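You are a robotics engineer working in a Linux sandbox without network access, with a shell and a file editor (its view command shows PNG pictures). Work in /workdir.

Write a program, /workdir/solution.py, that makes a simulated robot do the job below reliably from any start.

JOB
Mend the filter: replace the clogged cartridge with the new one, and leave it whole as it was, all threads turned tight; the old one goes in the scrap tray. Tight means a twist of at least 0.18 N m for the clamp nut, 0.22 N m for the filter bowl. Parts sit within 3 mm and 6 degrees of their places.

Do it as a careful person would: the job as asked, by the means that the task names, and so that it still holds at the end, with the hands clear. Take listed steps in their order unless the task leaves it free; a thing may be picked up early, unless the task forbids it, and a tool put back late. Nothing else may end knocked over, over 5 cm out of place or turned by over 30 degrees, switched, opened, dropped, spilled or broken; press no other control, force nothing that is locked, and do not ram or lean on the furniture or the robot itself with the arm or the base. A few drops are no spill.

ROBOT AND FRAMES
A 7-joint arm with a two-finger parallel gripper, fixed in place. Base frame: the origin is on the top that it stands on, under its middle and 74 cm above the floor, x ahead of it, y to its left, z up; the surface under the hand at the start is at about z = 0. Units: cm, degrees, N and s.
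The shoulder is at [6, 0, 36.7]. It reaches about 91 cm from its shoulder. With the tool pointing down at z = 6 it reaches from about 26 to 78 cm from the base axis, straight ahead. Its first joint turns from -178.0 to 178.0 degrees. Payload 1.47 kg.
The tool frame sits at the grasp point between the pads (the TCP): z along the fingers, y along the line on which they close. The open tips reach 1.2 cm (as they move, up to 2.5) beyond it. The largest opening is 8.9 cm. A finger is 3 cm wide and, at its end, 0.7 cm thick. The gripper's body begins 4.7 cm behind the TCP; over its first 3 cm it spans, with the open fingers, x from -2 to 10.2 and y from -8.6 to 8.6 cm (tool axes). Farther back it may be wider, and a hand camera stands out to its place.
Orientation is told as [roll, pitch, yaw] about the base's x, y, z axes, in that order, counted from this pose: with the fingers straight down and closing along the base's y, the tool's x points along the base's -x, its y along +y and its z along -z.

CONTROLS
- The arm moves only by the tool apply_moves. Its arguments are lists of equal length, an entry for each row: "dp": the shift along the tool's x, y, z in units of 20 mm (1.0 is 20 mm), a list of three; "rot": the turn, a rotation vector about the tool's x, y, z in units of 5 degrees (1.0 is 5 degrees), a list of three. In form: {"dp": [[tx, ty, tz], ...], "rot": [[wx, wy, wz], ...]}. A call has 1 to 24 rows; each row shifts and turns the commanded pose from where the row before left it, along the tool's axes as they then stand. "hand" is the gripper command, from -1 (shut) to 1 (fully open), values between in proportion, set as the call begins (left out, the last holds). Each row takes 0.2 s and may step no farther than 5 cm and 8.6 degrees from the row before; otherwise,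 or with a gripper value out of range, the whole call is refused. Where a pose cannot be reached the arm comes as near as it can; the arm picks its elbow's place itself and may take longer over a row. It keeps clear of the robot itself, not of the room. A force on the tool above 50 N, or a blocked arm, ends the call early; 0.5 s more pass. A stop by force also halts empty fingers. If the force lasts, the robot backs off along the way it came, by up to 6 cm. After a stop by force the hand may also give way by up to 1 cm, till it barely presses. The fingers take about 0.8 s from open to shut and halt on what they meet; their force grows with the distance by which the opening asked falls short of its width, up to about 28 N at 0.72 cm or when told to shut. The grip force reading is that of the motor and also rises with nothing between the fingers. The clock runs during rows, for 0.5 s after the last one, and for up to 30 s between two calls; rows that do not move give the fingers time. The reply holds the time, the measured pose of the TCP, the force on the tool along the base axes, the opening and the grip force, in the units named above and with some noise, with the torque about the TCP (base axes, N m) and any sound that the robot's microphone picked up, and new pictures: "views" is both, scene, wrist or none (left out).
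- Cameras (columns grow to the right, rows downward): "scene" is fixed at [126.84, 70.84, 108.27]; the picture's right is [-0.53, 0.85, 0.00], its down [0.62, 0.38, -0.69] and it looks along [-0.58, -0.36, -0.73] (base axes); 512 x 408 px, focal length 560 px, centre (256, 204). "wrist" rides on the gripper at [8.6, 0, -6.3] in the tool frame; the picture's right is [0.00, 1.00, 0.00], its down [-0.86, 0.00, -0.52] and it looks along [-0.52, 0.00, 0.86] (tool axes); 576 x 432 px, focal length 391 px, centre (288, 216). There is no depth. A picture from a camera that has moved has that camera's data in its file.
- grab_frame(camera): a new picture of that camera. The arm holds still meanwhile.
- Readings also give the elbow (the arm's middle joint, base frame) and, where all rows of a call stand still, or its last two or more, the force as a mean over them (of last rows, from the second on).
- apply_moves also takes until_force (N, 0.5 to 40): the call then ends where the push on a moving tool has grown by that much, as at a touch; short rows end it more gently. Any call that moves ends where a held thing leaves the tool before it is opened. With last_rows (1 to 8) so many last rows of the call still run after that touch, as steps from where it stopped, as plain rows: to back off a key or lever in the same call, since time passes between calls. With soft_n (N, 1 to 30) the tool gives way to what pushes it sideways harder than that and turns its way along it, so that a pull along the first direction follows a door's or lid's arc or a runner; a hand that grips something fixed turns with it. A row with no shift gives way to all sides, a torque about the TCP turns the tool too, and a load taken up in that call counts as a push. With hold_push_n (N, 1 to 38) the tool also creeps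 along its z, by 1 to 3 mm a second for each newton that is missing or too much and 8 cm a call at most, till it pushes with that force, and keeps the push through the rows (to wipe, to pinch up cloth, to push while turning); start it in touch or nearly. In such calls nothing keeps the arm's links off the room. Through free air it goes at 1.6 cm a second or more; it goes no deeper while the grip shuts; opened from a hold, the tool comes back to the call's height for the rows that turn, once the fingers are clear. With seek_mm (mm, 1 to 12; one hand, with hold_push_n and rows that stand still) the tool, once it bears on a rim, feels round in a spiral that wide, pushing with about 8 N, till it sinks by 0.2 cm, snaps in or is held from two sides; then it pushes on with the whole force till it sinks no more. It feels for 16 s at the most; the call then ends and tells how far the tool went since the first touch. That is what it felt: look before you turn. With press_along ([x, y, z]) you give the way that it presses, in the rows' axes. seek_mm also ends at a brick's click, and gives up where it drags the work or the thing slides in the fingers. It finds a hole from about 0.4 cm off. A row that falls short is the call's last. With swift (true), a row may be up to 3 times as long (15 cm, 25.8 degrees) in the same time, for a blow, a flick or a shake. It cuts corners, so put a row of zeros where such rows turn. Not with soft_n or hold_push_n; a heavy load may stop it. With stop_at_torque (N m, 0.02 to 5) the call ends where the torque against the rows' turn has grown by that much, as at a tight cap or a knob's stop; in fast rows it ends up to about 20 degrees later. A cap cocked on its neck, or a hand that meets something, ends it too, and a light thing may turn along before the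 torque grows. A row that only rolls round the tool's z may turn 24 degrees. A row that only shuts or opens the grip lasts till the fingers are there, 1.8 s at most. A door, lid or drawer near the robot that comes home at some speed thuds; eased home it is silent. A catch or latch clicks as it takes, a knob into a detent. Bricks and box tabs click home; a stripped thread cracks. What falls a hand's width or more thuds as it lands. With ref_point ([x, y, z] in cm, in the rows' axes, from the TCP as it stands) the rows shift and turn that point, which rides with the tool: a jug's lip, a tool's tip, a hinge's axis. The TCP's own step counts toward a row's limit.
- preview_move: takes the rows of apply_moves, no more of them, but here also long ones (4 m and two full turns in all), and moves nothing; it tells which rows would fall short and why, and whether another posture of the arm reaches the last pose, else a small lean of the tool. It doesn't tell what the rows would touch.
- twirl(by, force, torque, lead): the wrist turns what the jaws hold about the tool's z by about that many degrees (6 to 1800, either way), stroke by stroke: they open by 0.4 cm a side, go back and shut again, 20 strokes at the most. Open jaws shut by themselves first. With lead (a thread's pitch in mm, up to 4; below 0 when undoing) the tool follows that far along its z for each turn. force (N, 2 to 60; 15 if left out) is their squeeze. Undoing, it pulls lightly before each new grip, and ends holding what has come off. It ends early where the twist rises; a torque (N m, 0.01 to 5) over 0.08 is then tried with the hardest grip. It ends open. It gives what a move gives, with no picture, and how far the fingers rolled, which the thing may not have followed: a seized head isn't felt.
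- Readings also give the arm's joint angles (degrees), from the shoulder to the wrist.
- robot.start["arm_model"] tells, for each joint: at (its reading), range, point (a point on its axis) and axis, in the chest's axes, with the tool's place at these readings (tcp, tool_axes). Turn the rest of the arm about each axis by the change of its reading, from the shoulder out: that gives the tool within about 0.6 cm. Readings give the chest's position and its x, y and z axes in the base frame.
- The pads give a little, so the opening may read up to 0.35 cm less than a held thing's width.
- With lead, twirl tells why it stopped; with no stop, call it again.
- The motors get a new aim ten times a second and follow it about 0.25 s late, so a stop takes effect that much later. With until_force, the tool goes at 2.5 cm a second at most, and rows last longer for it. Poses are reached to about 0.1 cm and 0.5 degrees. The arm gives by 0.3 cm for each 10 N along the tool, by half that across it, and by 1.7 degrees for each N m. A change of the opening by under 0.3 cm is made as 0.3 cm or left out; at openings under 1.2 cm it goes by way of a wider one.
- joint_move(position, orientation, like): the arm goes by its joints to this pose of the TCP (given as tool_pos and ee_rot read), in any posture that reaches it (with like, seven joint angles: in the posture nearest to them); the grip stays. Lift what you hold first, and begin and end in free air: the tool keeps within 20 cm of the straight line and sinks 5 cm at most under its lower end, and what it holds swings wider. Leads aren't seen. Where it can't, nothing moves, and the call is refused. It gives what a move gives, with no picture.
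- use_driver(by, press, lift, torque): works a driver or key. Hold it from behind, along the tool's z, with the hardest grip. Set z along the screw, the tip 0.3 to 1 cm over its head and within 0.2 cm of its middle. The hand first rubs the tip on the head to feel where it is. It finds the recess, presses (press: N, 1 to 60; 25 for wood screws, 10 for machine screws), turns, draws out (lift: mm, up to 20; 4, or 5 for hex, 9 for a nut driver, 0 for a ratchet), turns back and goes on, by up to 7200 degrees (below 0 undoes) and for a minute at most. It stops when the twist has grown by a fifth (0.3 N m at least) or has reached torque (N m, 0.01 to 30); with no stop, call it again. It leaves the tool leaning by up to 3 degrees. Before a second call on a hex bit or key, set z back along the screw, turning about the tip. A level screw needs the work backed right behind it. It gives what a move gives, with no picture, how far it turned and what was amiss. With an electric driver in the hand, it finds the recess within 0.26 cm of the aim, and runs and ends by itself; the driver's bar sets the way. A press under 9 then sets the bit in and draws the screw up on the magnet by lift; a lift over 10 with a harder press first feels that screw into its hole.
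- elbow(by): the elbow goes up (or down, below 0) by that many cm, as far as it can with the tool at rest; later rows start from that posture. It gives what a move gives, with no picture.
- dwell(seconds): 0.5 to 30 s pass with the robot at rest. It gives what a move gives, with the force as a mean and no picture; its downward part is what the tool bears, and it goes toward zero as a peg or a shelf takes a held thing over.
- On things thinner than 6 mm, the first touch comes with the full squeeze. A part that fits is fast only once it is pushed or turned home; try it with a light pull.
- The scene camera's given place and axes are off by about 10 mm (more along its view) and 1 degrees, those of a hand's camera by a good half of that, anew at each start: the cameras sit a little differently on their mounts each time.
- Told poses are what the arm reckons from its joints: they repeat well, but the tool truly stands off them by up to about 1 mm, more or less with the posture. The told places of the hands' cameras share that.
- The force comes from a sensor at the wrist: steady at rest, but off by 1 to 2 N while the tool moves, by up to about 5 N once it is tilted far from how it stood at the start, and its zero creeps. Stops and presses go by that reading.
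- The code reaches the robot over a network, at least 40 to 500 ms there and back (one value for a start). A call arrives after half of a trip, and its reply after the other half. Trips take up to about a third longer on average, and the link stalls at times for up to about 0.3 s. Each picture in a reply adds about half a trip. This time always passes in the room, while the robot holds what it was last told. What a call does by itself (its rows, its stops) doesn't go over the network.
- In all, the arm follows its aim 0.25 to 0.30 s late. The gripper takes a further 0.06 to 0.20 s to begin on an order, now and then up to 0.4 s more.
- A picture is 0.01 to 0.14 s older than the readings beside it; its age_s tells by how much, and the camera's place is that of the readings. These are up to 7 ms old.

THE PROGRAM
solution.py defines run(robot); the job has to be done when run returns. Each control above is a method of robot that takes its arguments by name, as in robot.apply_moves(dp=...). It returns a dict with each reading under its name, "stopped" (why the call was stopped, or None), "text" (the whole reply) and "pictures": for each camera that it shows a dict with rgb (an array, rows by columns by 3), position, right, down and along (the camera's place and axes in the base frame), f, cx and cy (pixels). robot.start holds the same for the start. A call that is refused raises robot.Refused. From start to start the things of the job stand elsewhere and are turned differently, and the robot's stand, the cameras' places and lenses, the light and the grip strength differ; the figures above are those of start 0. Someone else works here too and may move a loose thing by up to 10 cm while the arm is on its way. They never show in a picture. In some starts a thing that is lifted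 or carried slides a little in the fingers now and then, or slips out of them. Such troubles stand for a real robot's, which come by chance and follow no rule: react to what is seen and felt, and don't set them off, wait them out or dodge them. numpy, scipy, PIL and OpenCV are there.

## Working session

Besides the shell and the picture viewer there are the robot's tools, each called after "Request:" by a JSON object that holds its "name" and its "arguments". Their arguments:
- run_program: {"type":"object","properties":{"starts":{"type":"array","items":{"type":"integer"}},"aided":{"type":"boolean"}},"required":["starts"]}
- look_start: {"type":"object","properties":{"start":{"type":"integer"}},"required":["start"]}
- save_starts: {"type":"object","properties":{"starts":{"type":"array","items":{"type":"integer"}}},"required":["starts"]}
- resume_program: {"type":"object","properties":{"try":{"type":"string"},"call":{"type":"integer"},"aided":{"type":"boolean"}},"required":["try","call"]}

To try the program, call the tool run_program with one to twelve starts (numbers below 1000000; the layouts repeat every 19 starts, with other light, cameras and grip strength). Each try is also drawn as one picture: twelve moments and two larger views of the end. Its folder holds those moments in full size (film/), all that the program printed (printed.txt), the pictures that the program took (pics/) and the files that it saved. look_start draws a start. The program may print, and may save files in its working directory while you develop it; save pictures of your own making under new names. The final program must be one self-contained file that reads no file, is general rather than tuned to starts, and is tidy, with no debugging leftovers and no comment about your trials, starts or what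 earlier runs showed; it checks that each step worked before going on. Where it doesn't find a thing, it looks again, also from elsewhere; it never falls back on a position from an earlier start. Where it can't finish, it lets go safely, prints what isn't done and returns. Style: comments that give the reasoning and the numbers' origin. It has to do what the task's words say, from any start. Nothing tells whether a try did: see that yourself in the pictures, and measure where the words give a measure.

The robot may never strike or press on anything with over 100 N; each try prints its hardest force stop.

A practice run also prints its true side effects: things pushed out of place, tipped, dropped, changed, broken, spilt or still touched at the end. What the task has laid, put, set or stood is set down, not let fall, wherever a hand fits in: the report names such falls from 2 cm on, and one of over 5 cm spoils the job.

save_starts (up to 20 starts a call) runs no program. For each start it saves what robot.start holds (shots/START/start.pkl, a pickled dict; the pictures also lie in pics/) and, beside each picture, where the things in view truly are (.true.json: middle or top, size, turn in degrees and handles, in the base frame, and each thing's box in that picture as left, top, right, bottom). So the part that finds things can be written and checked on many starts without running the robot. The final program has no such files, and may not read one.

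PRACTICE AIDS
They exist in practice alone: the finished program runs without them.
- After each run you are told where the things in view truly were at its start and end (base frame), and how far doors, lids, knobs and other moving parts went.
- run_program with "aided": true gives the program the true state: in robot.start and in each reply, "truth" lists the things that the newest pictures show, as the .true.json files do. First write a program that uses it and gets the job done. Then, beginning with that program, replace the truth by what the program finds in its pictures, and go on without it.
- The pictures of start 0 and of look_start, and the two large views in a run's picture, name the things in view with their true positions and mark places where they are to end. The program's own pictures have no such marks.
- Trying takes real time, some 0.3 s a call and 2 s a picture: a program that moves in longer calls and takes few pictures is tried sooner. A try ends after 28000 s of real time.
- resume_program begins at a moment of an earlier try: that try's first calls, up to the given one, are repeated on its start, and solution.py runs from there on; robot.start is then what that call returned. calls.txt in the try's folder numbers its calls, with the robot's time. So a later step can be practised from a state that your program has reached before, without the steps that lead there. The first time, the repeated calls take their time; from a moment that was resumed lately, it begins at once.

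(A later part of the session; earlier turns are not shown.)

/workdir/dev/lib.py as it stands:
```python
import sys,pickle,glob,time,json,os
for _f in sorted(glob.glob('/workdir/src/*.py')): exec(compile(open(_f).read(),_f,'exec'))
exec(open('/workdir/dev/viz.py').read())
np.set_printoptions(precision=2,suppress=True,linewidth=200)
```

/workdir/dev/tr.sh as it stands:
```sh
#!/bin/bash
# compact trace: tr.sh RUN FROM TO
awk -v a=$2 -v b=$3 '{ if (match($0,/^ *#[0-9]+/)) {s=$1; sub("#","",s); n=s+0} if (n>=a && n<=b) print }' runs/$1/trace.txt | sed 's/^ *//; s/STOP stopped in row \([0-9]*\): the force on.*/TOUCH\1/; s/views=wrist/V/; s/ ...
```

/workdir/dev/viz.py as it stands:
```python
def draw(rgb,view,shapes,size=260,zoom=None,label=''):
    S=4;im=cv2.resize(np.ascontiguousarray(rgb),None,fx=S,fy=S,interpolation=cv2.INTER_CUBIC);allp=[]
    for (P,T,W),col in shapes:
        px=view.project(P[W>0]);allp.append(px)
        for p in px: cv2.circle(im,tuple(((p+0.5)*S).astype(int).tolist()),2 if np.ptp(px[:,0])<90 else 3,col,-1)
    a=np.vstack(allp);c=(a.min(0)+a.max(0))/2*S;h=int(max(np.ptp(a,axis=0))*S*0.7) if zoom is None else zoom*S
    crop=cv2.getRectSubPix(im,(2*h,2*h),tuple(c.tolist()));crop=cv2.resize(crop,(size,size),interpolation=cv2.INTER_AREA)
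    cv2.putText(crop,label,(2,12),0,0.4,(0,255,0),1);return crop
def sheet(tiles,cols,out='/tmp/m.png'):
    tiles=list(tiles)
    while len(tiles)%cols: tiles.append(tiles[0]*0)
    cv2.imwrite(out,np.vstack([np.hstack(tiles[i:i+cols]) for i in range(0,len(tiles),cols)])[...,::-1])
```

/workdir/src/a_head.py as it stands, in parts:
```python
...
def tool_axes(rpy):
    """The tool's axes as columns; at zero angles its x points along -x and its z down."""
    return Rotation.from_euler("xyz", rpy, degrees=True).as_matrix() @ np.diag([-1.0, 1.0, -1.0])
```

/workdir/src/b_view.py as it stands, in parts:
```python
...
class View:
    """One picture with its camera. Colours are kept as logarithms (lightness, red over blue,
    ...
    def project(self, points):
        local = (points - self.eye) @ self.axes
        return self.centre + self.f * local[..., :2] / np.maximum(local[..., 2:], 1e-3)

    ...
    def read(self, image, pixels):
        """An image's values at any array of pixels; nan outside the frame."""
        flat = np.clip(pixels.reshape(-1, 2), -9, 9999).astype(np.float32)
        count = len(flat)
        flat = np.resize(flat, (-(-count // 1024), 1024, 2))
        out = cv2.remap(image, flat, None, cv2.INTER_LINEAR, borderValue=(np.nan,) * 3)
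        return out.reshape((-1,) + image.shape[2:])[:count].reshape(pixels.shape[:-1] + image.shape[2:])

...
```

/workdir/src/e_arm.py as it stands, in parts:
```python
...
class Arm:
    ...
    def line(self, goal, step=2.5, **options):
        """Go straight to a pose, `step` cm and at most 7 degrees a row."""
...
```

```bash
cd /workdir && dev/tr.sh 019_start11 160 200; ls runs/019_start11 runs/019_start11/pics | head -30
```

```text
#160 1 V t582 p[51.95 5.37 2.78] r[0.00 -0.10] J7 42 w7.09 g0 F[-0.30 0.20 -1.00]  
T new c[52.00 5.30 1.20] tilt 0 z[0.00 2.30] inhand [0.08 0.02 0.43]
>shut_on  new [51.96 5.33 2.30]
#161 3 hand=-1.00 t585 p[51.95 5.38 2.78] r[0.00 -0.10] J7 42 w4.12 g28 F[-0.30 0.30 -0.80]  
#162 3  t586 p[51.87 5.31 5.83] r[0.00 -0.10] J7 42 w4.12 g28 F[0.00 0.10 -1.50]  
>slide_on  6.70
>line_up  13.45
#163 9  t589 p[54.98 -9.31 17.72] r[0.40 0.40] J7 -1 w4.12 g28 F[-0.30 0.20 -1.40]  
#164 1 V t590 p[55.00 -9.29 17.78] r[0.30 0.40] J7 -1 w4.12 g28 F[-0.40 0.00 -1.10]  
T new c[55.10 -9.30 16.20] tilt 1 z[15.00 17.30] inhand [0.10 -0.01 0.43]
=find_in_hand(H(new [0.03 0.00 0.48] 0.0)) [H(new [0.02 0.00 0.48] -0.8) 0.74]
#165 2  t592 p[54.89 -9.38 16.22] r[0.10 -0.10] J7 -2 w4.12 g28 F[-0.50 0.30 -1.20]  
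#166 17 uf=5 t596 p[54.90 -9.38 8.03] r[-0.30 0.00] J7 -4 w4.12 g28 F[-0.20 -0.20 -1.30]  
#167 1 uf=5 t597 p[54.90 -9.41 8.06] r[0.20 -0.10] J7 -3 w4.12 g28 F[-0.30 -0.20 -1.40]  
#168 3 hand=0.60 t599 p[54.90 -9.39 8.04] r[0.20 -0.20] J7 -3 w7.12 g0 F[-0.20 -0.20 -1.10]  
#169 7  t601 p[54.88 -9.39 17.96] r[0.20 -0.10] J7 -2 w7.12 g0 F[-0.60 -0.10 -1.30]  
#170 1 V t602 p[54.89 -9.39 17.93] r[0.20 -0.20] J7 -2 w7.12 g0 F[-0.60 -0.10 -1.20]  
=find_on_rod(new) [55.13 -9.46 7.03]
>pick  carbon
#171 3 hand=0.60 t604 p[54.89 -9.39 17.93] r[0.20 -0.20] J7 -2 w7.12 g0 F[-0.50 -0.10 -1.20]  
#172 10  t607 p[29.04 -19.51 17.15] r[-0.10 -0.10] J7 37 w7.12 g0 F[-0.40 0.00 -0.90]  
#173 1 V t608 p[29.07 -19.55 17.17] r[-0.10 -0.10] J7 37 w7.12 g0 F[-0.40 -0.10 -0.90]  
=find_upright(carbon) [29.06 -19.57 2.30]
>close_in  carbon
#174 4  t610 p[29.12 -19.56 7.37] r[0.00 -0.20] J7 18 w7.12 g0 F[-0.40 0.10 -1.20]  
#175 1 V t611 p[29.08 -19.54 7.34] r[-0.10 -0.10] J7 18 w7.12 g0 F[-0.50 0.20 -1.20]  
=find_upright(carbon) [29.03 -19.60 2.30]
#176 1  t612 p[29.01 -19.61 7.32] r[-0.10 -0.10] J7 18 w7.12 g0 F[-0.40 0.10 -1.50]  
#177 1 V t613 p[29.01 -19.61 7.32] r[-0.10 -0.10] J7 18 w7.12 g0 F[-0.30 0.20 -1.40]  
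=find_upright(carbon) [29.01 -19.59 2.30]
#178 1  t615 p[29.05 -19.66 5.49] r[-0.10 -0.10] J7 12 w7.12 g0 F[-0.50 -0.40 -0.80]  
#179 3 uf=5 t616 p[29.03 -19.63 5.06] r[0.00 -0.10] J7 12 w7.12 g0 F[-0.70 0.30 -1.00] TOUCH2
#180 16 uf=5 t618 p[28.96 -19.65 4.44] r[-0.30 0.00] J7 10 w7.12 g0 F[-0.40 0.20 -0.90] TOUCH7
#181 12 uf=5 t620 p[29.01 -19.62 4.43] r[0.40 0.00] J7 11 w7.12 g0 F[-0.60 0.10 -0.50] TOUCH3
#182 2  t621 p[29.00 -19.52 7.25] r[0.20 0.40] J7 17 w7.12 g0 F[-0.50 0.00 -1.70]  
#183 4  t623 p[29.01 -19.73 17.34] r[-0.10 -0.10] J7 39 w7.12 g0 F[-0.50 -0.20 -1.00]  
#184 1 V t624 p[29.05 -19.71 17.31] r[0.10 -0.20] J7 39 w7.12 g0 F[-0.60 0.00 -1.10]  
=find_upright(carbon) [29.05 -19.57 2.30]
>close_in  carbon
#185 5  t626 p[29.04 -19.56 7.34] r[-0.10 -0.20] J7 14 w7.12 g0 F[-0.20 0.00 -0.80]  
#186 1 V t627 p[29.05 -19.53 7.35] r[-0.10 -0.10] J7 14 w7.12 g0 F[-0.30 0.10 -0.80]  
=find_upright(carbon) [29.01 -19.60 2.30]
#187 1  t628 p[29.02 -19.64 7.36] r[-0.10 -0.20] J7 14 w7.12 g0 F[-0.30 -0.10 -0.50]  
#188 1 V t630 p[29.02 -19.63 7.36] r[-0.10 -0.10] J7 14 w7.12 g0 F[-0.20 0.00 -0.50]  
=find_upright(carbon) [29.03 -19.60 2.30]
#189 1  t631 p[29.04 -19.65 5.48] r[-0.10 -0.20] J7 7 w7.12 g0 F[-0.60 -0.10 -0.60]  
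#190 3 uf=5 t632 p[28.99 -19.55 4.39] r[0.20 0.20] J7 5 w7.12 g0 F[-0.40 -0.10 -1.30] TOUCH2
#191 11 uf=5 t634 p[29.05 -19.60 3.81] r[0.20 0.20] J7 4 w7.12 g0 F[-0.50 0.20 -1.30] TOUCH6
#192 8 uf=5 t637 p[29.06 -19.61 2.78] r[-0.10 -0.10] J7 2 w7.12 g0 F[-0.50 -0.30 -1.00]  
#193 1  t638 p[29.05 -19.60 2.79] r[-0.10 -0.20] J7 2 w7.12 g0 F[-0.40 -0.20 -1.00]  
#194 1 V t639 p[29.05 -19.60 2.79] r[-0.10 -0.20] J7 2 w7.12 g0 F[-0.40 -0.20 -1.10]  
T carbon c[29.00 -19.60 1.20] tilt 0 z[0.00 2.30] inhand [-0.02 0.05 0.44]
>shut_on  carbon [29.03 -19.60 2.30]
#195 3 hand=-1.00 t642 p[29.05 -19.60 2.78] r[-0.10 -0.20] J7 2 w4.20 g28 F[-0.40 -0.20 -0.90]  
#196 3  t643 p[29.01 -19.61 5.79] r[-0.10 -0.20] J7 8 w4.20 g28 F[-0.10 -0.20 -1.60]  
>slide_on  9.00
>line_up  13.45
#197 13  t646 p[54.95 -9.29 17.62] r[0.00 0.10] J7 -3 w4.20 g27 F[-0.20 0.10 -1.10]  
#198 1 V t648 p[54.92 -9.30 17.65] r[0.00 0.20] J7 -3 w4.20 g27 F[-0.40 0.10 -1.20]  
T carbon c[54.90 -9.30 16.00] tilt 0 z[14.90 17.20] inhand [-0.02 0.00 0.50]
T filter c[14.50 21.10 2.90] tilt 90 z[-1.20 7.00] inhand [-45.47 -22.21 9.64]
=find_in_hand(H(carbon [-0.01 0.00 0.48] 0.0)) [H(carbon [-0.00 0.00 0.48] 0.2) 0.63]
#199 1  t649 p[54.96 -9.43 16.23] r[0.00 0.00] J7 -4 w4.20 g28 F[-0.70 0.10 -1.20]  
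#200 13 uf=5 t652 p[54.97 -9.45 10.05] r[0.00 0.00] J7 -6 w4.20 g27 F[-0.30 -0.20 -1.20]  
runs/019_start11:
calls.txt
film
film.png
log.pkl
pics
printed.txt
solution.py
trace.txt

runs/019_start11/pics:
000_scene.json
000_scene.png
000_wrist.json
000_wrist.png
003_scene.json
003_scene.png
003_wrist.json
003_wrist.png
005_wrist.json
005_wrist.png
008_wrist.json
008_wrist.png
011_wrist.json
011_wrist.png
015_wrist.json
015_wrist.png
018_wrist.json
018_wrist.png
020_wrist.json
```

```bash
cd /workdir && cat > /tmp/a.py <<'E'
exec(open('/workdir/dev/lib.py').read())
L=pickle.load(open('runs/019_start11/log.pkl','rb'))
for d in L:
    if d['n'] in (173,175,177,179,180,181,184,186,190,191,192,194):
        R=tool_axes(d['ee_rot']); p=np.array(d['tool_pos'])
        b=[t for t in d.get('truth',[]) if 'bowl' in t['name']]
        print(d['n'],p,d['ee_rot'],d['joint angles'],d['elbow'],'bowl in tool',R.T@(np.array([39.4,-8.6,9.9])-p),[ (t['centre'],t.get('tilt')) for t in b], d['wrist_torque'], d['stopped'])
E
python /tmp/a.py; grep -n "park" -A12 runs/019_start11/trace.txt | head -40 | cut -c1-170
```

```text
173 [ 29.07 -19.55  17.17] [-0.1, -0.1, 109.6] [-22.3, -15.8, -19.8, 161.8, -9.4, 33.5, 36.8] [2.39, -0.4, 66.22] bowl in tool [ -6.84 -13.39   7.31] [([38.4, -16.1, 5.0], 0)] [0.02, -0.08, 0.0] None
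175 [ 29.08 -19.54   7.34] [-0.1, -0.1, 109.6] [-20.9, 9.9, -15.0, 161.7, 17.1, 9.2, 17.8] [14.9, -4.9, 64.7] bowl in tool [ -6.85 -13.4   -2.52] [([38.4, -16.1, 5.0], 0)] [-0.03, -0.09, 0.0] None
177 [ 29.01 -19.61   7.32] [-0.1, -0.1, 109.6] [-21.1, 10.0, -15.1, 161.7, 17.1, 9.2, 17.5] [14.9, -4.9, 64.7] bowl in tool [ -6.89 -13.49  -2.54] [([38.4, -16.1, 5.0], 0)] [-0.01, -0.07, 0.01] None
179 [ 29.03 -19.63   5.06] [0.0, -0.1, 109.6] [-28.1, 16.2, -6.2, 160.1, 24.9, 4.3, 11.5] [17.42, -6.7, 63.42] bowl in tool [ -6.92 -13.47  -4.83] [([38.9, -16.0, 5.0], 0)] [-0.05, -0.11, 0.01] stopped in row 2: the force on the tool changed by as much as was asked; the commanded pose now lies on the row's line, as far along as the tool got
180 [ 28.96 -19.65   4.44] [-0.3, 0.0, 109.6] [-31.1, 17.7, -3.1, 159.8, 26.3, 2.6, 10.1] [17.79, -7.41, 63.0] bowl in tool [ -6.91 -13.57  -5.39] [([39.0, -15.9, 5.0], 0)] [-0.02, -0.07, 0.01] stopped in row 7: the force on the tool changed by as much as was asked; the commanded pose now lies on the row's line, as far along as the tool got
181 [ 29.01 -19.62   4.43] [0.4, 0.0, 109.6] [-28.3, 17.8, -5.5, 159.6, 25.4, 3.2, 11.4] [18.0, -7.09, 63.01] bowl in tool [ -6.9  -13.45  -5.56] [([39.1, -15.9, 5.0], 0)] [0.02, -0.09, 0.03] stopped in row 3: the force on the tool changed by as much as was asked; the commanded pose now lies on the row's line, as far along as the tool got
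184 [ 29.05 -19.71  17.31] [0.1, -0.2, 109.6] [-16.5, -16.4, -26.4, 161.3, -12.8, 34.4, 39.1] [1.7, -1.21, 66.1] bowl in tool [ -6.97 -13.49   7.41] [([39.1, -15.9, 5.0], 0)] [0.0, -0.1, 0.0] None
186 [ 29.05 -19.53   7.35] [-0.1, -0.1, 109.6] [-15.0, 10.3, -19.7, 161.4, 22.5, 9.6, 13.8] [15.31, -4.29, 64.61] bowl in tool [ -6.83 -13.42  -2.51] [([39.1, -15.9, 5.0], 0)] [-0.01, -0.05, 0.02] None
190 [ 28.99 -19.55   4.39] [0.2, 0.2, 109.6] [-25.1, 18.3, -6.8, 159.0, 33.8, 3.3, 5.1] [18.59, -6.6, 62.91] bowl in tool [ -6.8  -13.46  -5.58] [([39.3, -15.9, 5.0], 0)] [0.02, -0.08, 0.01] stopped in row 2: the force on the tool changed by as much as was asked; the commanded pose now lies on the row's line, as far along as the tool got
191 [ 29.05 -19.6    3.81] [0.2, 0.2, 109.6] [-27.3, 19.9, -4.4, 158.5, 34.9, 2.1, 4.1] [19.01, -7.2, 62.5] bowl in tool [ -6.87 -13.42  -6.16] [([39.4, -15.8, 5.0], 0)] [-0.02, -0.09, 0.0] stopped in row 6: the force on the tool changed by as much as was asked; the commanded pose now lies on the row's line, as far along as the tool got
192 [ 29.06 -19.61   2.78] [-0.1, -0.1, 109.6] [-32.4, 22.6, 0.4, 157.4, 36.6, 0.0, 1.9] [19.61, -8.6, 61.7] bowl in tool [ -6.92 -13.45  -7.08] [([39.4, -15.8, 5.0], 0)] [0.05, -0.08, 0.01] None
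194 [ 29.05 -19.6    2.79] [-0.1, -0.2, 109.6] [-32.4, 22.6, 0.4, 157.4, 36.6, 0.0, 1.9] [19.61, -8.6, 61.7] bowl in tool [ -6.92 -13.45  -7.06] [([39.4, -15.8, 5.0], 0)] [0.03, -0.07, 0.01] None
73:>park 
74-  #39 23  t207 p[39.49 -8.48 11.56] r[0.10 0.20] J7 -47 w5.72 g28 F[0.60 0.10 -1.10]  
75-  #40 1 views=wrist t208 p[39.52 -8.48 11.58] r[0.10 0.20] J7 -47 w5.72 g28 F[0.70 0.10 -1.20]  
76-     T filter c[39.60 -8.50 8.50] tilt 1 z[3.60 13.50] inhand [0.05 0.07 -1.87]
77-  =find_in_hand(H(bowl [0.00 -0.00 -2.32] 0.0)) [H(bowl [-0.05 -0.00 -2.24] -0.8) 0.70]
78-  >set_down  [39.50 -8.50 9.90] -60.00
79-    #41 2  t210 p[39.59 -8.48 10.04] r[-0.40 0.00] J7 -40 w5.72 g27 F[-0.10 0.30 -1.10]  
80-    #42 4 until_force=5 t212 p[39.39 -8.51 8.05] r[0.10 0.20] J7 -33 w5.72 g27 F[0.00 0.50 -1.00]  
81-    #43 11 until_force=5 t213 p[39.40 -8.53 8.00] r[0.20 0.20] J7 -33 w5.72 g28 F[0.20 0.10 -0.10] STOP stopped in row 3: the force on the tool changed by as much as w
82-    #44 3 hand=0.66 t215 p[39.45 -8.47 8.00] r[0.20 0.20] J7 -33 w7.35 g0 F[0.10 0.30 -0.20]  
83-    #45 5  t217 p[39.46 -8.53 14.92] r[-0.10 -0.30] J7 -66 w7.35 g0 F[0.00 0.10 -0.50]  
84-  #46 1 views=wrist t218 p[39.48 -8.53 14.91] r[-0.20 -0.40] J7 -66 w7.35 g0 F[0.10 0.00 -0.70]  
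85-     T filter c[39.40 -8.60 5.00] tilt 0 z[0.00 9.90] inhand [-0.07 0.01 4.96]
--
126:>park 
127-  #63 24  t419 p[64.93 -16.25 11.11] r[0.20 0.30] J7 -38 w2.72 g28 F[-0.50 0.50 -0.60]  
128-  #64 7  t421 p[67.50 -18.48 6.74] r[0.00 0.20] J7 -1 w2.72 g28 F[-0.50 0.00 -1.30]  
129-  #65 1 views=wrist t422 p[67.51 -18.46 6.79] r[0.00 0.20] J7 -1 w2.72 g28 F[-0.50 0.20 -1.00]  
130-     T clamp c[67.60 -18.50 4.70] tilt 1 z[4.00 5.40] inhand [0.09 0.01 1.39]
131-  =find_in_hand(H(nut [-0.01 0.00 1.48] 0.0)) [H(nut [-0.01 0.00 1.48] -2.7) 0.67]
132-  >set_down  [67.50 -18.50 1.40] 0.00
133-    #66 1  t424 p[67.61 -18.53 5.44] r[-0.10 -0.10] J7 -1 w2.72 g28 F[-0.50 0.10 -0.80]  
134-    #67 5 until_force=5 t425 p[67.46 -18.45 3.36] r[-0.10 -0.10] J7 -1 w2.72 g28 F[-0.40 0.00 -0.70]  
135-    #68 11 until_force=5 t428 p[67.61 -18.49 2.85] r[-0.10 -0.10] J7 -1 w2.72 g28 F[-0.40 0.40 -0.20] STOP stopped in row 10: the force on the tool changed by as much
136-    #69 7 until_force=5 t430 p[67.58 -18.54 2.84] r[-0.10 -0.10] J7 -1 w2.72 g28 F[-0.30 -0.10 -0.10] STOP stopped in row 5: the force on the tool changed by as much 
137-    #70 3 hand=-0.02 t432 p[67.46 -18.49 2.84] r[0.00 0.40] J7 -1 w4.31 g0 F[-0.50 0.10 -0.60]  
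138-    #71 3  t433 p[67.49 -18.50 6.42] r[0.00 0.40] J7 -1 w4.31 g0 F[-0.30 -0.10 -0.70]  
--
176:>park 
177-  #87 10  t460 p[39.06 6.94 6.88] r[-0.10 0.00] J7 20 w4.12 g27 F[-0.30 -0.10 -0.80]  
178-  #88 1 views=wrist t461 p[39.06 6.98 6.87] r[-0.10 0.00] J7 20 w4.12 g28 F[-0.30 -0.10 -1.10]  
179-     T mineral c[39.00 7.00 5.20] tilt 0 z[4.00 6.40] inhand [-0.06 -0.02 0.52]
180-  =find_in_hand(H(mineral [-0.05 -0.00 0.51] 0.0)) [H(mineral [-0.04 0.00 0.54] 0.7) 0.64]
181-  >set_down  [39.00 7.00 2.30] 15.00
182-    #89 2  t462 p[39.00 6.98 5.33] r[0.30 -0.20] J7 21 w4.12 g28 F[-0.30 0.10 -0.80]  
183-    #90 5 until_force=5 t464 p[39.10 7.00 3.35] r[-0.10 0.00] J7 22 w4.12 g27 F[-0.30 0.00 -1.10]  
184-    #91 12 until_force=5 t467 p[39.03 7.00 2.80] r[-0.10 0.00] J7 22 w4.12 g28 F[-0.30 0.10 -0.40] STOP stopped in row 7: the force on the tool changed by as much as 
185-    #92 7 until_force=5 t468 p[39.05 7.01 2.80] r[-0.10 0.00] J7 22 w4.12 g27 F[-0.30 0.30 -0.40] STOP stopped in row 3: the force on the tool changed by as much as w
186-    #93 3 hand=0.30 t470 p[39.06 7.01 2.80] r[-0.10 0.00] J7 22 w5.79 g0 F[0.00 0.30 -0.60]  
187-    #94 3  t471 p[38.98 7.02 7.25] r[0.20 0.10] J7 20 w5.79 g0 F[0.00 0.50 -0.60]  
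```

```bash
cd /workdir && cat > dev/moves.py <<'E'
import pickle,sys,glob,numpy as np
for run in sys.argv[1:]:
    L=pickle.load(open(run+'/log.pkl','rb'))
    last={}
    print(run)
    for d in L:
        if not d.get('pictures') or 'truth' not in d: continue
        for t in d['truth']:
            if 'centre' not in t: continue
            n=t['name']; c=np.array(t['centre']); p=np.array(d['tool_pos'])
            held = d['hold'] and d['hold'][0]==n
            if held: last.pop(n,None); continue
            if n in last and np.linalg.norm(last[n][1][:2]-c[:2])>0.6:
                print('   ',n,'#%d->#%d'%(last[n][0],d['n']),last[n][1],'->',c,'d=%.1f'%np.linalg.norm(last[n][1]-c),'tilt',t.get('tilt'),'tool',p)
            last[n]=(d['n'],c)
E
python dev/moves.py runs/019_* runs/018_*
```

```text
runs/019_start0
runs/019_start1
runs/019_start11
    filter bowl #120->#122 [39.4 -8.6  5. ] -> [ 38.4 -16.1   5. ] d=7.6 tilt 0 tool [54.95 -9.38 17.91]
    filter bowl #177->#184 [ 38.4 -16.1   5. ] -> [ 39.1 -15.9   5. ] d=0.7 tilt 0 tool [ 29.05 -19.71  17.31]
    filter bowl #194->#198 [ 39.4 -15.8   5. ] -> [14.5 21.1  2.9] d=44.6 tilt 90 tool [54.92 -9.3  17.65]
    filter bowl #198->#205 [14.5 21.1  2.9] -> [-3.9 39.6  2.9] d=26.1 tilt 90 tool [54.98 -9.41 18.02]
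runs/019_start14
runs/019_start15
runs/019_start2
runs/019_start3
runs/019_start4
runs/019_start5
runs/019_start6
runs/019_start8
runs/019_start9
    filter bowl #256->#258 [62.1 19.5  5. ] -> [65.1 25.1  5. ] d=6.4 tilt 0 tool [62.   19.53 14.96]Traceback (most recent call last):
  File "/workdir/dev/moves.py", line 3, in <module>
    L=pickle.load(open(run+'/log.pkl','rb'))
EOFError: Ran out of input
```

```bash
cd /workdir && for s in 1 5 6 2 7 11 15; do r=019_start$s; [ -d runs/$r ] || r=018_start$s; echo == $r; grep -n "twirl" runs/$r/trace.txt | head -4 | cut -c1-300; done
```

```text
== 019_start1
97:  #53 twirl by=-1800 force=30 lead=-2.00 t157 p[29.53 -44.97 11.66] r[-0.80 0.40] J7 -175 w7.20 g0 F[-0.10 0.20 0.10]  fingers rolled: -911.0
98:  #54 twirl by=-1800 force=30 lead=-2.00 t226 p[29.53 -45.01 12.06] r[0.60 -0.50] J7 -35 w7.20 g0 F[-0.10 0.10 0.00]  fingers rolled: -442.0
99:  #55 twirl by=-1800 force=30 lead=-2.00 t238 p[29.46 -44.99 12.10] r[-0.20 -0.50] J7 -54 w7.20 g0 F[0.00 -0.10 0.00] STOP it turns too hard, or the strokes slip, at about 1.05 N m fingers rolled: -22.0
100:  #56 twirl by=-1800 force=30 lead=-2.00 t314 p[29.23 -44.55 12.83] r[0.00 0.50] J7 -174 w7.24 g0 F[-0.10 0.10 0.00]  fingers rolled: -861.0
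== 019_start5
58:  #33 twirl by=-1800 force=30 lead=-2.00 t127 p[50.06 19.58 11.80] r[-0.70 0.30] J7 -174 w7.24 g0 F[0.10 0.20 -0.10]  fingers rolled: -921.0
59:  #34 twirl by=-1800 force=30 lead=-2.00 t194 p[50.01 19.63 12.14] r[-0.70 -0.60] J7 -81 w7.20 g0 F[0.00 0.00 0.00]  fingers rolled: -442.0
60:  #35 twirl by=-1800 force=30 lead=-2.00 t250 p[54.44 17.52 13.33] r[-1.50 -1.30] J7 -75 w8.87 g0 F[-0.70 -2.80 -2.50] STOP the force on the tool changed by as much as was asked; the commanded p fingers rolled: -364.0
61:  #36 twirl by=-1800 force=30 lead=-2.00 t252 p[54.41 17.00 13.72] r[-1.60 -1.70] J7 -76 w0.00 g22 F[-0.20 0.40 -0.40] STOP the jaws are shut, and hold nothing fingers rolled: 0.0
== 019_start6
57:  #31 twirl by=-1800 force=30 lead=-2.00 t127 p[52.63 -10.96 11.55] r[-0.10 -0.60] J7 -175 w7.15 g0 F[0.40 -0.20 -0.50]  fingers rolled: -921.0
58:  #32 twirl by=-1800 force=30 lead=-2.00 t166 p[52.46 -11.45 11.90] r[1.00 0.10] J7 -82 w7.20 g0 F[0.00 0.20 -0.50] STOP it turns too hard, or the strokes slip, at about 1.10 N m fingers rolled: -209.0
59:  #33 twirl by=-1800 force=30 lead=-2.00 t179 p[52.74 -11.91 11.99] r[0.30 -0.30] J7 -98 w7.20 g0 F[0.00 -0.20 -0.40] STOP it turns too hard, or the strokes slip, at about 1.10 N m fingers rolled: -19.0
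60:  #34 twirl by=-1800 force=30 lead=-2.00 t192 p[53.33 -12.16 12.12] r[0.20 -0.70] J7 -122 w7.25 g0 F[0.20 -0.30 -0.50] STOP it turns too hard, or the strokes slip, at about 1.20 N m fingers rolled: -28.0
== 019_start2
59:  #30 twirl by=-1800 force=30 lead=-2.00 t128 p[35.14 -29.40 11.71] r[-0.40 0.00] J7 -176 w7.20 g0 F[0.20 0.00 0.20]  fingers rolled: -921.0
60:  #31 twirl by=-1800 force=30 lead=-2.00 t212 p[35.03 -29.38 12.46] r[0.20 -0.70] J7 -5 w7.20 g0 F[0.10 -0.20 0.60] STOP it turns too hard, or the strokes slip, at about 1.10 N m fingers rolled: -581.0
61:  #32 twirl by=-1800 force=30 lead=-2.00 t225 p[34.99 -29.40 12.46] r[0.10 -0.80] J7 -25 w7.20 g0 F[0.50 -0.20 0.00] STOP it turns too hard, or the strokes slip, at about 1.06 N m fingers rolled: -21.0
62:  #33 twirl by=-1800 force=30 lead=-2.00 t266 p[35.20 -29.51 13.62] r[0.10 0.90] J7 -176 w5.76 g28 F[0.10 -0.40 -0.20] STOP it has come off its thread and is still held fingers rolled: -401.0
== 018_start7
117:  #66 twirl by=-1800 force=30 lead=-2.00 t192 p[19.49 -49.90 11.59] r[-0.30 0.20] J7 -175 w7.15 g0 F[-0.50 0.00 -0.30]  fingers rolled: -911.0
118:  #67 twirl by=-1800 force=30 lead=-2.00 t248 p[19.59 -49.92 12.35] r[-0.40 -0.40] J7 -173 w5.75 g28 F[-0.70 -0.10 -1.10] STOP it has come off its thread and is still held fingers rolled: -541.0
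167:  #91 twirl by=-1800 force=30 lead=-1.25 t356 p[19.54 -50.00 14.39] r[-0.10 0.60] J7 -176 w4.12 g0 F[-0.90 0.30 -0.20]  fingers rolled: -910.0
168:  #92 twirl by=-1800 force=30 lead=-1.25 t430 p[19.52 -49.92 14.78] r[-0.70 0.20] J7 -175 w4.12 g0 F[-1.00 0.10 -0.20]  fingers rolled: -900.0
== 019_start11
59:  #33 twirl by=-1800 force=30 lead=-2.00 t139 p[54.96 -9.42 11.67] r[-0.80 -0.20] J7 -175 w7.16 g0 F[0.10 0.20 -0.40]  fingers rolled: -921.0
60:  #34 twirl by=-1800 force=30 lead=-2.00 t195 p[54.87 -9.29 12.54] r[-0.90 -0.20] J7 -175 w5.72 g27 F[0.30 0.10 -1.30] STOP it has come off its thread and is still held fingers rolled: -531.0
108:  #56 twirl by=-1800 force=30 lead=-1.25 t300 p[54.91 -9.47 14.34] r[0.70 0.20] J7 -176 w4.12 g0 F[0.10 0.50 -0.60]  fingers rolled: -920.0
109:  #57 twirl by=-1800 force=30 lead=-1.25 t362 p[54.96 -9.43 14.67] r[0.20 0.30] J7 -173 w4.12 g0 F[-0.10 0.20 -0.90]  fingers rolled: -710.0
== 019_start15
58:  #33 twirl by=-1800 force=30 lead=-2.00 t131 p[19.50 -50.01 11.72] r[-0.30 -0.30] J7 -175 w7.12 g0 F[-0.40 0.30 -0.10]  fingers rolled: -911.0
59:  #34 twirl by=-1800 force=30 lead=-2.00 t197 p[19.56 -49.99 11.97] r[0.40 -0.40] J7 -85 w7.16 g0 F[-0.30 0.00 0.30]  fingers rolled: -442.0
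60:  #35 twirl by=-1800 force=30 lead=-2.00 t250 p[19.51 -49.98 12.84] r[0.30 0.20] J7 -176 w5.72 g28 F[-0.40 0.20 -0.90] STOP it has come off its thread and is still held fingers rolled: -521.0
109:  #58 twirl by=-1800 force=30 lead=-1.25 t349 p[19.51 -50.02 14.15] r[-0.10 -0.70] J7 -175 w4.12 g0 F[-0.10 0.00 0.10]  fingers rolled: -910.0
```

```bash
cd /workdir && for s in 0 3 4 8 9 14; do r=019_start$s; echo == $r; grep -n "twirl" runs/$r/trace.txt | grep "lead=-2.00" | cut -c1-300; done; echo; dev/tr.sh 019_start5 28 45; echo; dev/tr.sh 019_start6 28 45;  python - <<'E'
import pickle
L=pickle.load(open('/workdir/runs/019_start5/log.pkl','rb'))
for d in L:
    if d['n'] in (33,34,35): print(d['text']); print()
E
```

```text
== 019_start0
99:  #56 twirl by=-1800 force=30 lead=-2.00 t165 p[54.99 29.56 11.60] r[0.00 -0.60] J7 -166 w7.16 g0 F[0.00 0.10 -0.30]  fingers rolled: -911.0
100:  #57 twirl by=-1800 force=30 lead=-2.00 t206 p[54.98 29.44 12.31] r[0.10 -0.70] J7 -175 w5.74 g28 F[-0.20 0.40 -0.80] STOP it has come off its thread and is still held fingers rolled: -361.0
== 019_start3
57:  #30 twirl by=-1800 force=30 lead=-2.00 t130 p[54.87 29.47 11.84] r[0.20 0.20] J7 -167 w7.17 g0 F[-0.30 -0.10 -0.10]  fingers rolled: -911.0
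58:  #31 twirl by=-1800 force=30 lead=-2.00 t163 p[54.88 29.57 12.55] r[-0.10 0.00] J7 -166 w5.71 g27 F[-0.40 0.00 -0.60] STOP it has come off its thread and is still held fingers rolled: -360.0
== 019_start4
55:  #29 twirl by=-1800 force=30 lead=-2.00 t136 p[50.02 29.51 11.47] r[0.10 -0.10] J7 -165 w7.13 g0 F[-0.10 0.00 -0.50]  fingers rolled: -911.0
56:  #30 twirl by=-1800 force=30 lead=-2.00 t177 p[49.92 29.35 12.17] r[-0.30 -0.20] J7 -175 w5.78 g28 F[-0.20 0.10 -1.40] STOP it has come off its thread and is still held fingers rolled: -361.0
== 019_start8
59:  #33 twirl by=-1800 force=30 lead=-2.00 t133 p[54.99 24.47 11.78] r[0.00 0.10] J7 -166 w7.21 g0 F[-0.10 0.10 0.00]  fingers rolled: -911.0
60:  #34 twirl by=-1800 force=30 lead=-2.00 t164 p[54.97 24.45 12.42] r[-0.50 0.20] J7 -166 w5.80 g28 F[-0.10 0.00 -0.70] STOP it has come off its thread and is still held fingers rolled: -360.0
== 019_start9
58:  #32 twirl by=-1800 force=30 lead=-2.00 t131 p[50.00 29.47 11.60] r[-0.20 0.10] J7 -165 w7.12 g0 F[0.30 0.00 -0.40]  fingers rolled: -911.0
59:  #33 twirl by=-1800 force=30 lead=-2.00 t163 p[50.03 29.38 12.30] r[0.30 -0.30] J7 -164 w5.68 g28 F[0.20 -0.10 -1.30] STOP it has come off its thread and is still held fingers rolled: -360.0
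== 019_start14
59:  #32 twirl by=-1800 force=30 lead=-2.00 t137 p[14.48 39.98 11.50] r[-0.20 0.00] J7 -167 w7.15 g0 F[-0.20 -0.20 0.20]  fingers rolled: -921.0
60:  #33 twirl by=-1800 force=30 lead=-2.00 t169 p[14.50 39.99 12.12] r[-0.20 -0.30] J7 -166 w5.73 g28 F[-0.20 -0.30 -0.80] STOP it has come off its thread and is still held fingers rolled: -360.0

#28 1  t48 p[49.99 19.43 17.00] r[0.30 0.30] J7 -3 w8.87 g0 F[-0.40 0.40 -0.10]  
#29 7 uf=5 t52 p[50.05 19.42 10.89] r[0.00 0.20] J7 -7 w8.87 g0 F[0.10 -0.10 -0.10]  
#30 1  t52 p[50.04 19.44 11.03] r[0.10 -0.40] J7 -7 w8.87 g0 F[-0.50 -0.20 -0.20]  
#31 1  t53 p[50.10 19.58 11.03] r[0.00 0.20] J7 -6 w8.87 g0 F[-0.50 0.10 -0.20]  
#32 1  t54 p[50.04 19.45 11.02] r[0.00 0.20] J7 -6 w8.87 g0 F[0.10 0.00 0.10]  
#33 twirl by=-1800 force=30 lead=-2.00 t127 p[50.06 19.58 11.80] r[-0.70 0.30] J7 -174 w7.24 g0 F[0.10 0.20 -0.10]  fingers rolled: -921.0
#34 twirl by=-1800 force=30 lead=-2.00 t194 p[50.01 19.63 12.14] r[-0.70 -0.60] J7 -81 w7.20 g0 F[0.00 0.00 0.00]  fingers rolled: -442.0
#35 twirl by=-1800 force=30 lead=-2.00 t250 p[54.44 17.52 13.33] r[-1.50 -1.30] J7 -75 w8.87 g0 F[-0.70 -2.80 -2.50] STOP the force on the tool changed by as much as was asked
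#36 twirl by=-1800 force=30 lead=-2.00 t252 p[54.41 17.00 13.72] r[-1.60 -1.70] J7 -76 w0.00 g22 F[-0.20 0.40 -0.40] STOP the jaws are shut, and hold nothing fingers rolled: 0
#37 twirl by=-1800 force=30 lead=-2.00 t255 p[54.41 17.00 13.72] r[-1.60 -1.70] J7 -76 w0.00 g22 F[-0.30 0.30 -0.10] STOP the jaws are shut, and hold nothing fingers rolled: 0
!! take_off CannotFinish('the filter bowl does not come off')

#28 1  t51 p[52.55 -11.05 10.95] r[0.20 0.40] J7 -0 w8.88 g0 F[0.00 -0.30 -0.10]  
#29 1  t52 p[52.65 -10.95 11.10] r[-0.30 -0.10] J7 -1 w8.88 g0 F[0.20 -0.30 -0.20]  
#30 1  t53 p[52.67 -11.08 10.95] r[0.10 -0.10] J7 -0 w8.88 g0 F[0.50 -0.50 0.10]  
#31 twirl by=-1800 force=30 lead=-2.00 t127 p[52.63 -10.96 11.55] r[-0.10 -0.60] J7 -175 w7.15 g0 F[0.40 -0.20 -0.50]  fingers rolled: -921.0
#32 twirl by=-1800 force=30 lead=-2.00 t166 p[52.46 -11.45 11.90] r[1.00 0.10] J7 -82 w7.20 g0 F[0.00 0.20 -0.50] STOP it turns too hard, or the strokes slip, at about 1.10 N 
#33 twirl by=-1800 force=30 lead=-2.00 t179 p[52.74 -11.91 11.99] r[0.30 -0.30] J7 -98 w7.20 g0 F[0.00 -0.20 -0.40] STOP it turns too hard, or the strokes slip, at about 1.10 
#34 twirl by=-1800 force=30 lead=-2.00 t192 p[53.33 -12.16 12.12] r[0.20 -0.70] J7 -122 w7.25 g0 F[0.20 -0.30 -0.50] STOP it turns too hard, or the strokes slip, at about 1.20
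#35 twirl by=-1800 force=30 lead=-2.00 t239 p[57.09 -12.95 12.36] r[-0.20 -0.10] J7 -14 w0.00 g21 F[0.20 0.00 -0.20] STOP the grip shut on nothing fingers rolled: -61.0
!! take_off CannotFinish('the filter bowl does not come off')
time: 127.4
tool_pos: [50.06, 19.58, 11.8]
ee_rot: [-0.7, 0.3, 44.8]
contact_force: [0.1, 0.2, -0.1]
mean force: [0.11, 0.21, -0.17]
wrist_torque: [-0.03, 0.01, 0.0]
gripper_width: 7.24
grasp_force: 0.1
joint angles: [-20.5, 32.1, 44.8, 123.6, -38.2, 38.8, -173.8]
elbow: [24.9, -3.1, 59.49]
chest position: [-0.0, 0.0, 36.7]
chest axes: [[1.0, 0.0, 0.0], [0.0, 1.0, 0.0], [0.0, 0.0, 1.0]]
fingers rolled: -921.0
strokes: 7

time: 193.7
tool_pos: [50.01, 19.63, 12.14]
ee_rot: [-0.7, -0.6, -35.0]
contact_force: [0.0, 0.0, 0.0]
mean force: [-0.46, -0.79, 0.09]
wrist_torque: [-0.01, -0.01, 0.0]
gripper_width: 7.2
grasp_force: 0.0
joint angles: [-37.1, 48.0, 65.2, 121.1, -59.1, 53.1, -81.3]
elbow: [27.44, -10.17, 54.71]
chest position: [-0.0, 0.0, 36.7]
chest axes: [[1.0, 0.0, 0.0], [0.0, 1.0, 0.0], [0.0, 0.0, 1.0]]
fingers rolled: -442.0
strokes: 7

time: 249.5
tool_pos: [54.44, 17.52, 13.33]
ee_rot: [-1.5, -1.3, -60.9]
contact_force: [-0.7, -2.8, -2.5]
wrist_torque: [-0.02, -0.11, 0.14]
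gripper_width: 8.87
grasp_force: 0.1
joint angles: [-18.9, 34.1, 41.7, 115.0, -34.3, 44.9, -75.2]
elbow: [25.8, -3.1, 58.8]
chest position: [-0.0, 0.0, 36.7]
chest axes: [[1.0, 0.0, 0.0], [0.0, 1.0, 0.0], [0.0, 0.0, 1.0]]
stopped: the force on the tool changed by as much as was asked; the commanded pose is now the measured one
fingers rolled: -364.0
strokes: 5
```

View /workdir/runs/019_start5/film.png

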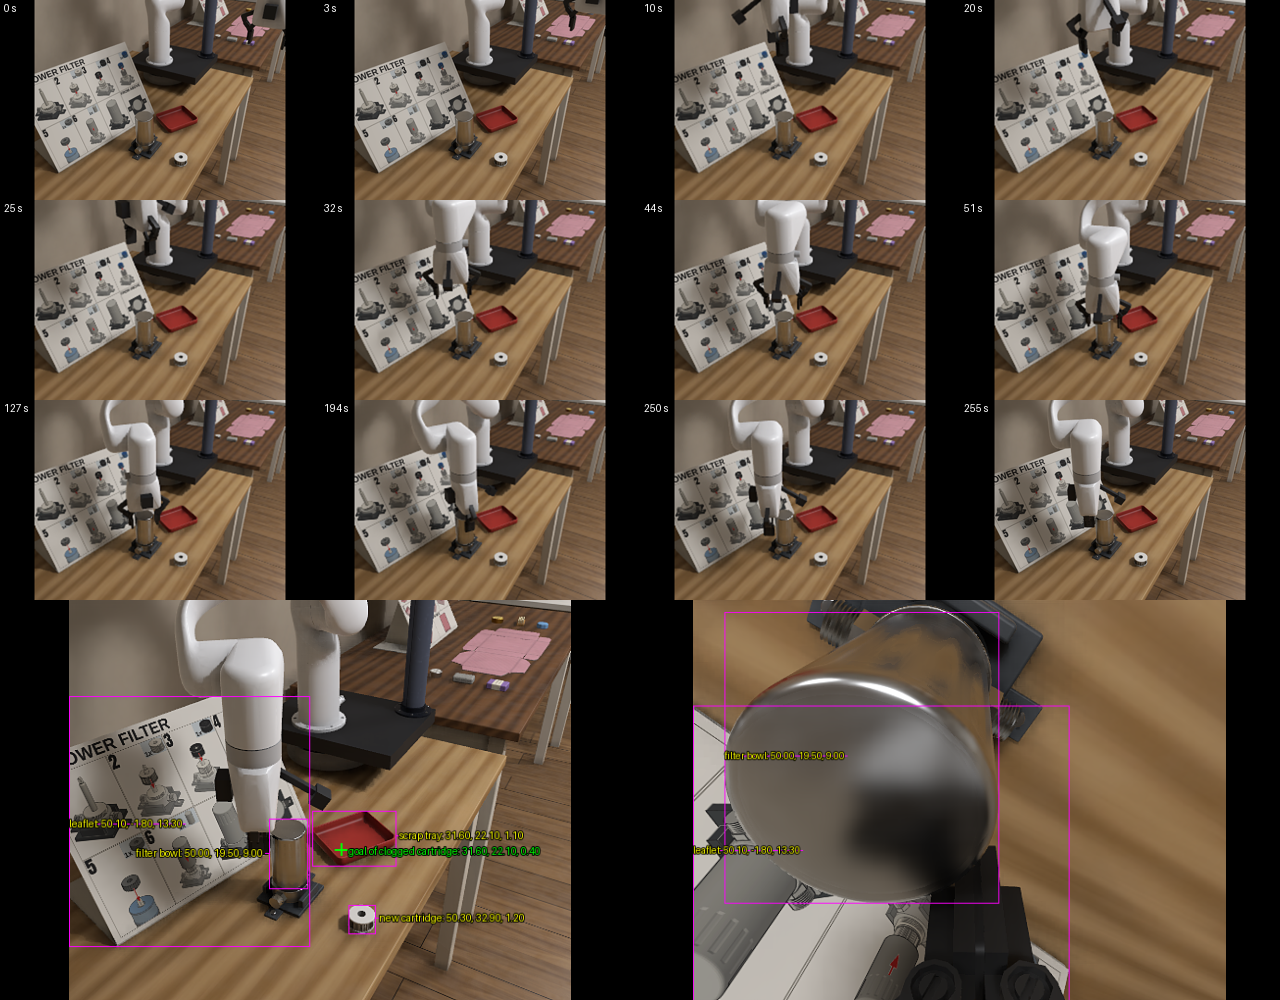

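```bash
cd /workdir && cat dev/t_room.py; cat dev/viz.py; ls shots | head -50 | tr '\n' ' '; python - <<'E'
import pickle
s=pickle.load(open('/workdir/shots/14/start.pkl','rb'))
print([k for k in s]); print(s['arm_model'])
E
```

```text
exec(open('dev/lib.py').read())
tiles=[]
for d in sorted(glob.glob('runs/015_*')):
    log=pickle.load(open(d+'/log.pkl','rb'));T={t['name']:t for o in log for t in o['truth']}
    f=np.array(T['filter bowl']['centre'][:2]);t0=time.time()
    m=Mount(log[0]);cal=Calibration(m,f+[3,-4]);V=[]
    for k,o in enumerate(log[1:]):
        v=View(o,'wrist',m);V.append(v);assert cal.add(v,BOWL,BOWL_TOP,8 if k<1 else 3)
    wood=wood_colour(np.array([v.colour_at(at_height(grid(f,14,1),0)) for v in V[:5]]))
    room=Room(cal.centre);room.tops[NEW]=at_height(T['new cartridge']['centre'],2.3);room.tray=(np.array(T['scrap']['top'][:2]),0)
    for v in V[:5]: room.take_in(v,wood)
    C=[find_upright(v,wood,NEW,f,40) for v in V[:5]];TR=[find_tray(v,wood,f,55) for v in V[:5]]
    print(d[9:],*[c[:2]-room.tops[NEW][:2] for c in C if c is not None],'|',*[t[0]-room.tray[0] for t in TR if t],'%.1f'%(time.time()-t0))
    im=np.zeros(room.low.shape+(3,),'u1');td=room.tall_distance(room.cells)
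    im[td>0]=(90,90,90);im[room.votes>0]=(190,150,90);S=3
    im=cv2.resize(im,None,fx=S,fy=S,interpolation=cv2.INTER_NEAREST)
    px=lambda p:tuple(int(a*S) for a in room.index(p)[::-1])
    for p,col in ((BOWL,(200,200,255)),(NUT,(0,255,0)),(MINERAL,(0,0,255)),(CARBON,(0,0,0))):
        room.tops[p]=at_height(room.parking_place(p),p.height);cv2.circle(im,px(room.tops[p]),int(p.radius*2*S),col,-1)
    cv2.circle(im,px(f),13*S,(255,255,0),1);cv2.circle(im,px(room.tops[NEW]),4*S,(255,255,255),-1);cv2.circle(im,px(room.tray[0]),13*S,(255,0,0),1);cv2.circle(im,px(ARM_AXIS),142*S,(0,255,255),1)
    c=px(f);im=cv2.getRectSubPix(im,(540,540),c)[::-1];im=cv2.resize(im,(400,400),interpolation=cv2.INTER_AREA);cv2.putText(im,d[9:],(2,12),0,0.5,(0,255,0),1);tiles.append(im)
sheet(tiles,4)
def draw(rgb,view,shapes,size=260,zoom=None,label=''):
    S=4;im=cv2.resize(np.ascontiguousarray(rgb),None,fx=S,fy=S,interpolation=cv2.INTER_CUBIC);allp=[]
    for (P,T,W),col in shapes:
        px=view.project(P[W>0]);allp.append(px)
        for p in px: cv2.circle(im,tuple(((p+0.5)*S).astype(int).tolist()),2 if np.ptp(px[:,0])<90 else 3,col,-1)
    a=np.vstack(allp);c=(a.min(0)+a.max(0))/2*S;h=int(max(np.ptp(a,axis=0))*S*0.7) if zoom is None else zoom*S
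    crop=cv2.getRectSubPix(im,(2*h,2*h),tuple(c.tolist()));crop=cv2.resize(crop,(size,size),interpolation=cv2.INTER_AREA)
    cv2.putText(crop,label,(2,12),0,0.4,(0,255,0),1);return crop
def sheet(tiles,cols,out='/tmp/m.png'):
    tiles=list(tiles)
    while len(tiles)%cols: tiles.append(tiles[0]*0)
    cv2.imwrite(out,np.vstack([np.hstack(tiles[i:i+cols]) for i in range(0,len(tiles),cols)])[...,::-1])
0 1 10 11 12 13 14 15 16 17 18 19 2 20 21 22 23 24 25 26 27 28 29 3 30 31 32 33 34 35 36 37 4 5 6 7 8 9 ['stopped', 'text', 'time', 'tool_pos', 'ee_rot', 'contact_force', 'wrist_torque', 'gripper_width', 'grasp_force', 'joint angles', 'elbow', 'chest position', 'chest axes', 'pictures', 'arm_model']
{'at': [97.09, -12.89, 5.35, 130.46, 1.32, 62.3, -78.38], 'range': [[-175.0, 175.0], [-116.0, 118.0], [-175.0, 175.0], [-3.0, 181.0], [-175.0, 175.0], [-95.0, 178.0], [-175.0, 175.0]], 'point': [[6.0, 0.0, 0.0], [6.0, 0.0, 0.0], [6.81, -6.49, 28.57], [5.69, -1.49, 29.73], [-1.36, 31.71, 20.72], [-1.36, 31.71, 20.72], [-2.9, 39.17, 11.03]], 'axis': [[0.0, 0.0, 1.0], [-0.9924, -0.1234, 0.0], [0.0275, -0.2214, 0.9748], [-0.9768, -0.2131, -0.0208], [-0.1794, 0.8677, -0.4635], [-0.9792, -0.2027, -0.0004], [0.0001, 0.0016, -1.0]], 'slides': [False, False, False, False, False, False, False], 'tcp': [-2.9, 39.19, -3.95], 'tool_axes': [[-1.0, -0.0012, -0.0001], [-0.0012, 1.0, 0.0016], [0.0001, 0.0016, -1.0]]}
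```

```bash
cd /workdir && cat > /tmp/a.py <<'E'
exec(open('/workdir/dev/lib.py').read())
ims=[]
for s in (14,5,11,2,15,7):
    st=pickle.load(open(f'shots/{s}/start.pkl','rb'))
    v=View(st,'scene'); im=cv2.resize(np.ascontiguousarray(st['pictures']['scene']['rgb'][...,::-1]),None,fx=1.3,fy=1.3)
    for z,c in ((10,(0,255,0)),):
        for g in range(-30,31,10):
            for a,b in (([g,-30,z],[g,30,z]),([-30,g,z],[30,g,z])):
                p=(v.project(np.array([a,b],float))*1.3).astype(int); cv2.line(im,tuple(p[0]),tuple(p[1]),c if g else (0,255,255),1)
    p=(v.project(np.array([[30,0,10.]]))*1.3).astype(int); cv2.circle(im,tuple(p[0]),4,(0,0,255),-1)
    ims.append(im)
cv2.imwrite('/tmp/m.png',np.vstack([np.hstack(ims[:2]),np.hstack(ims[2:4]),np.hstack(ims[4:])]))
E
python /tmp/a.py
```

```text
(no output)
```

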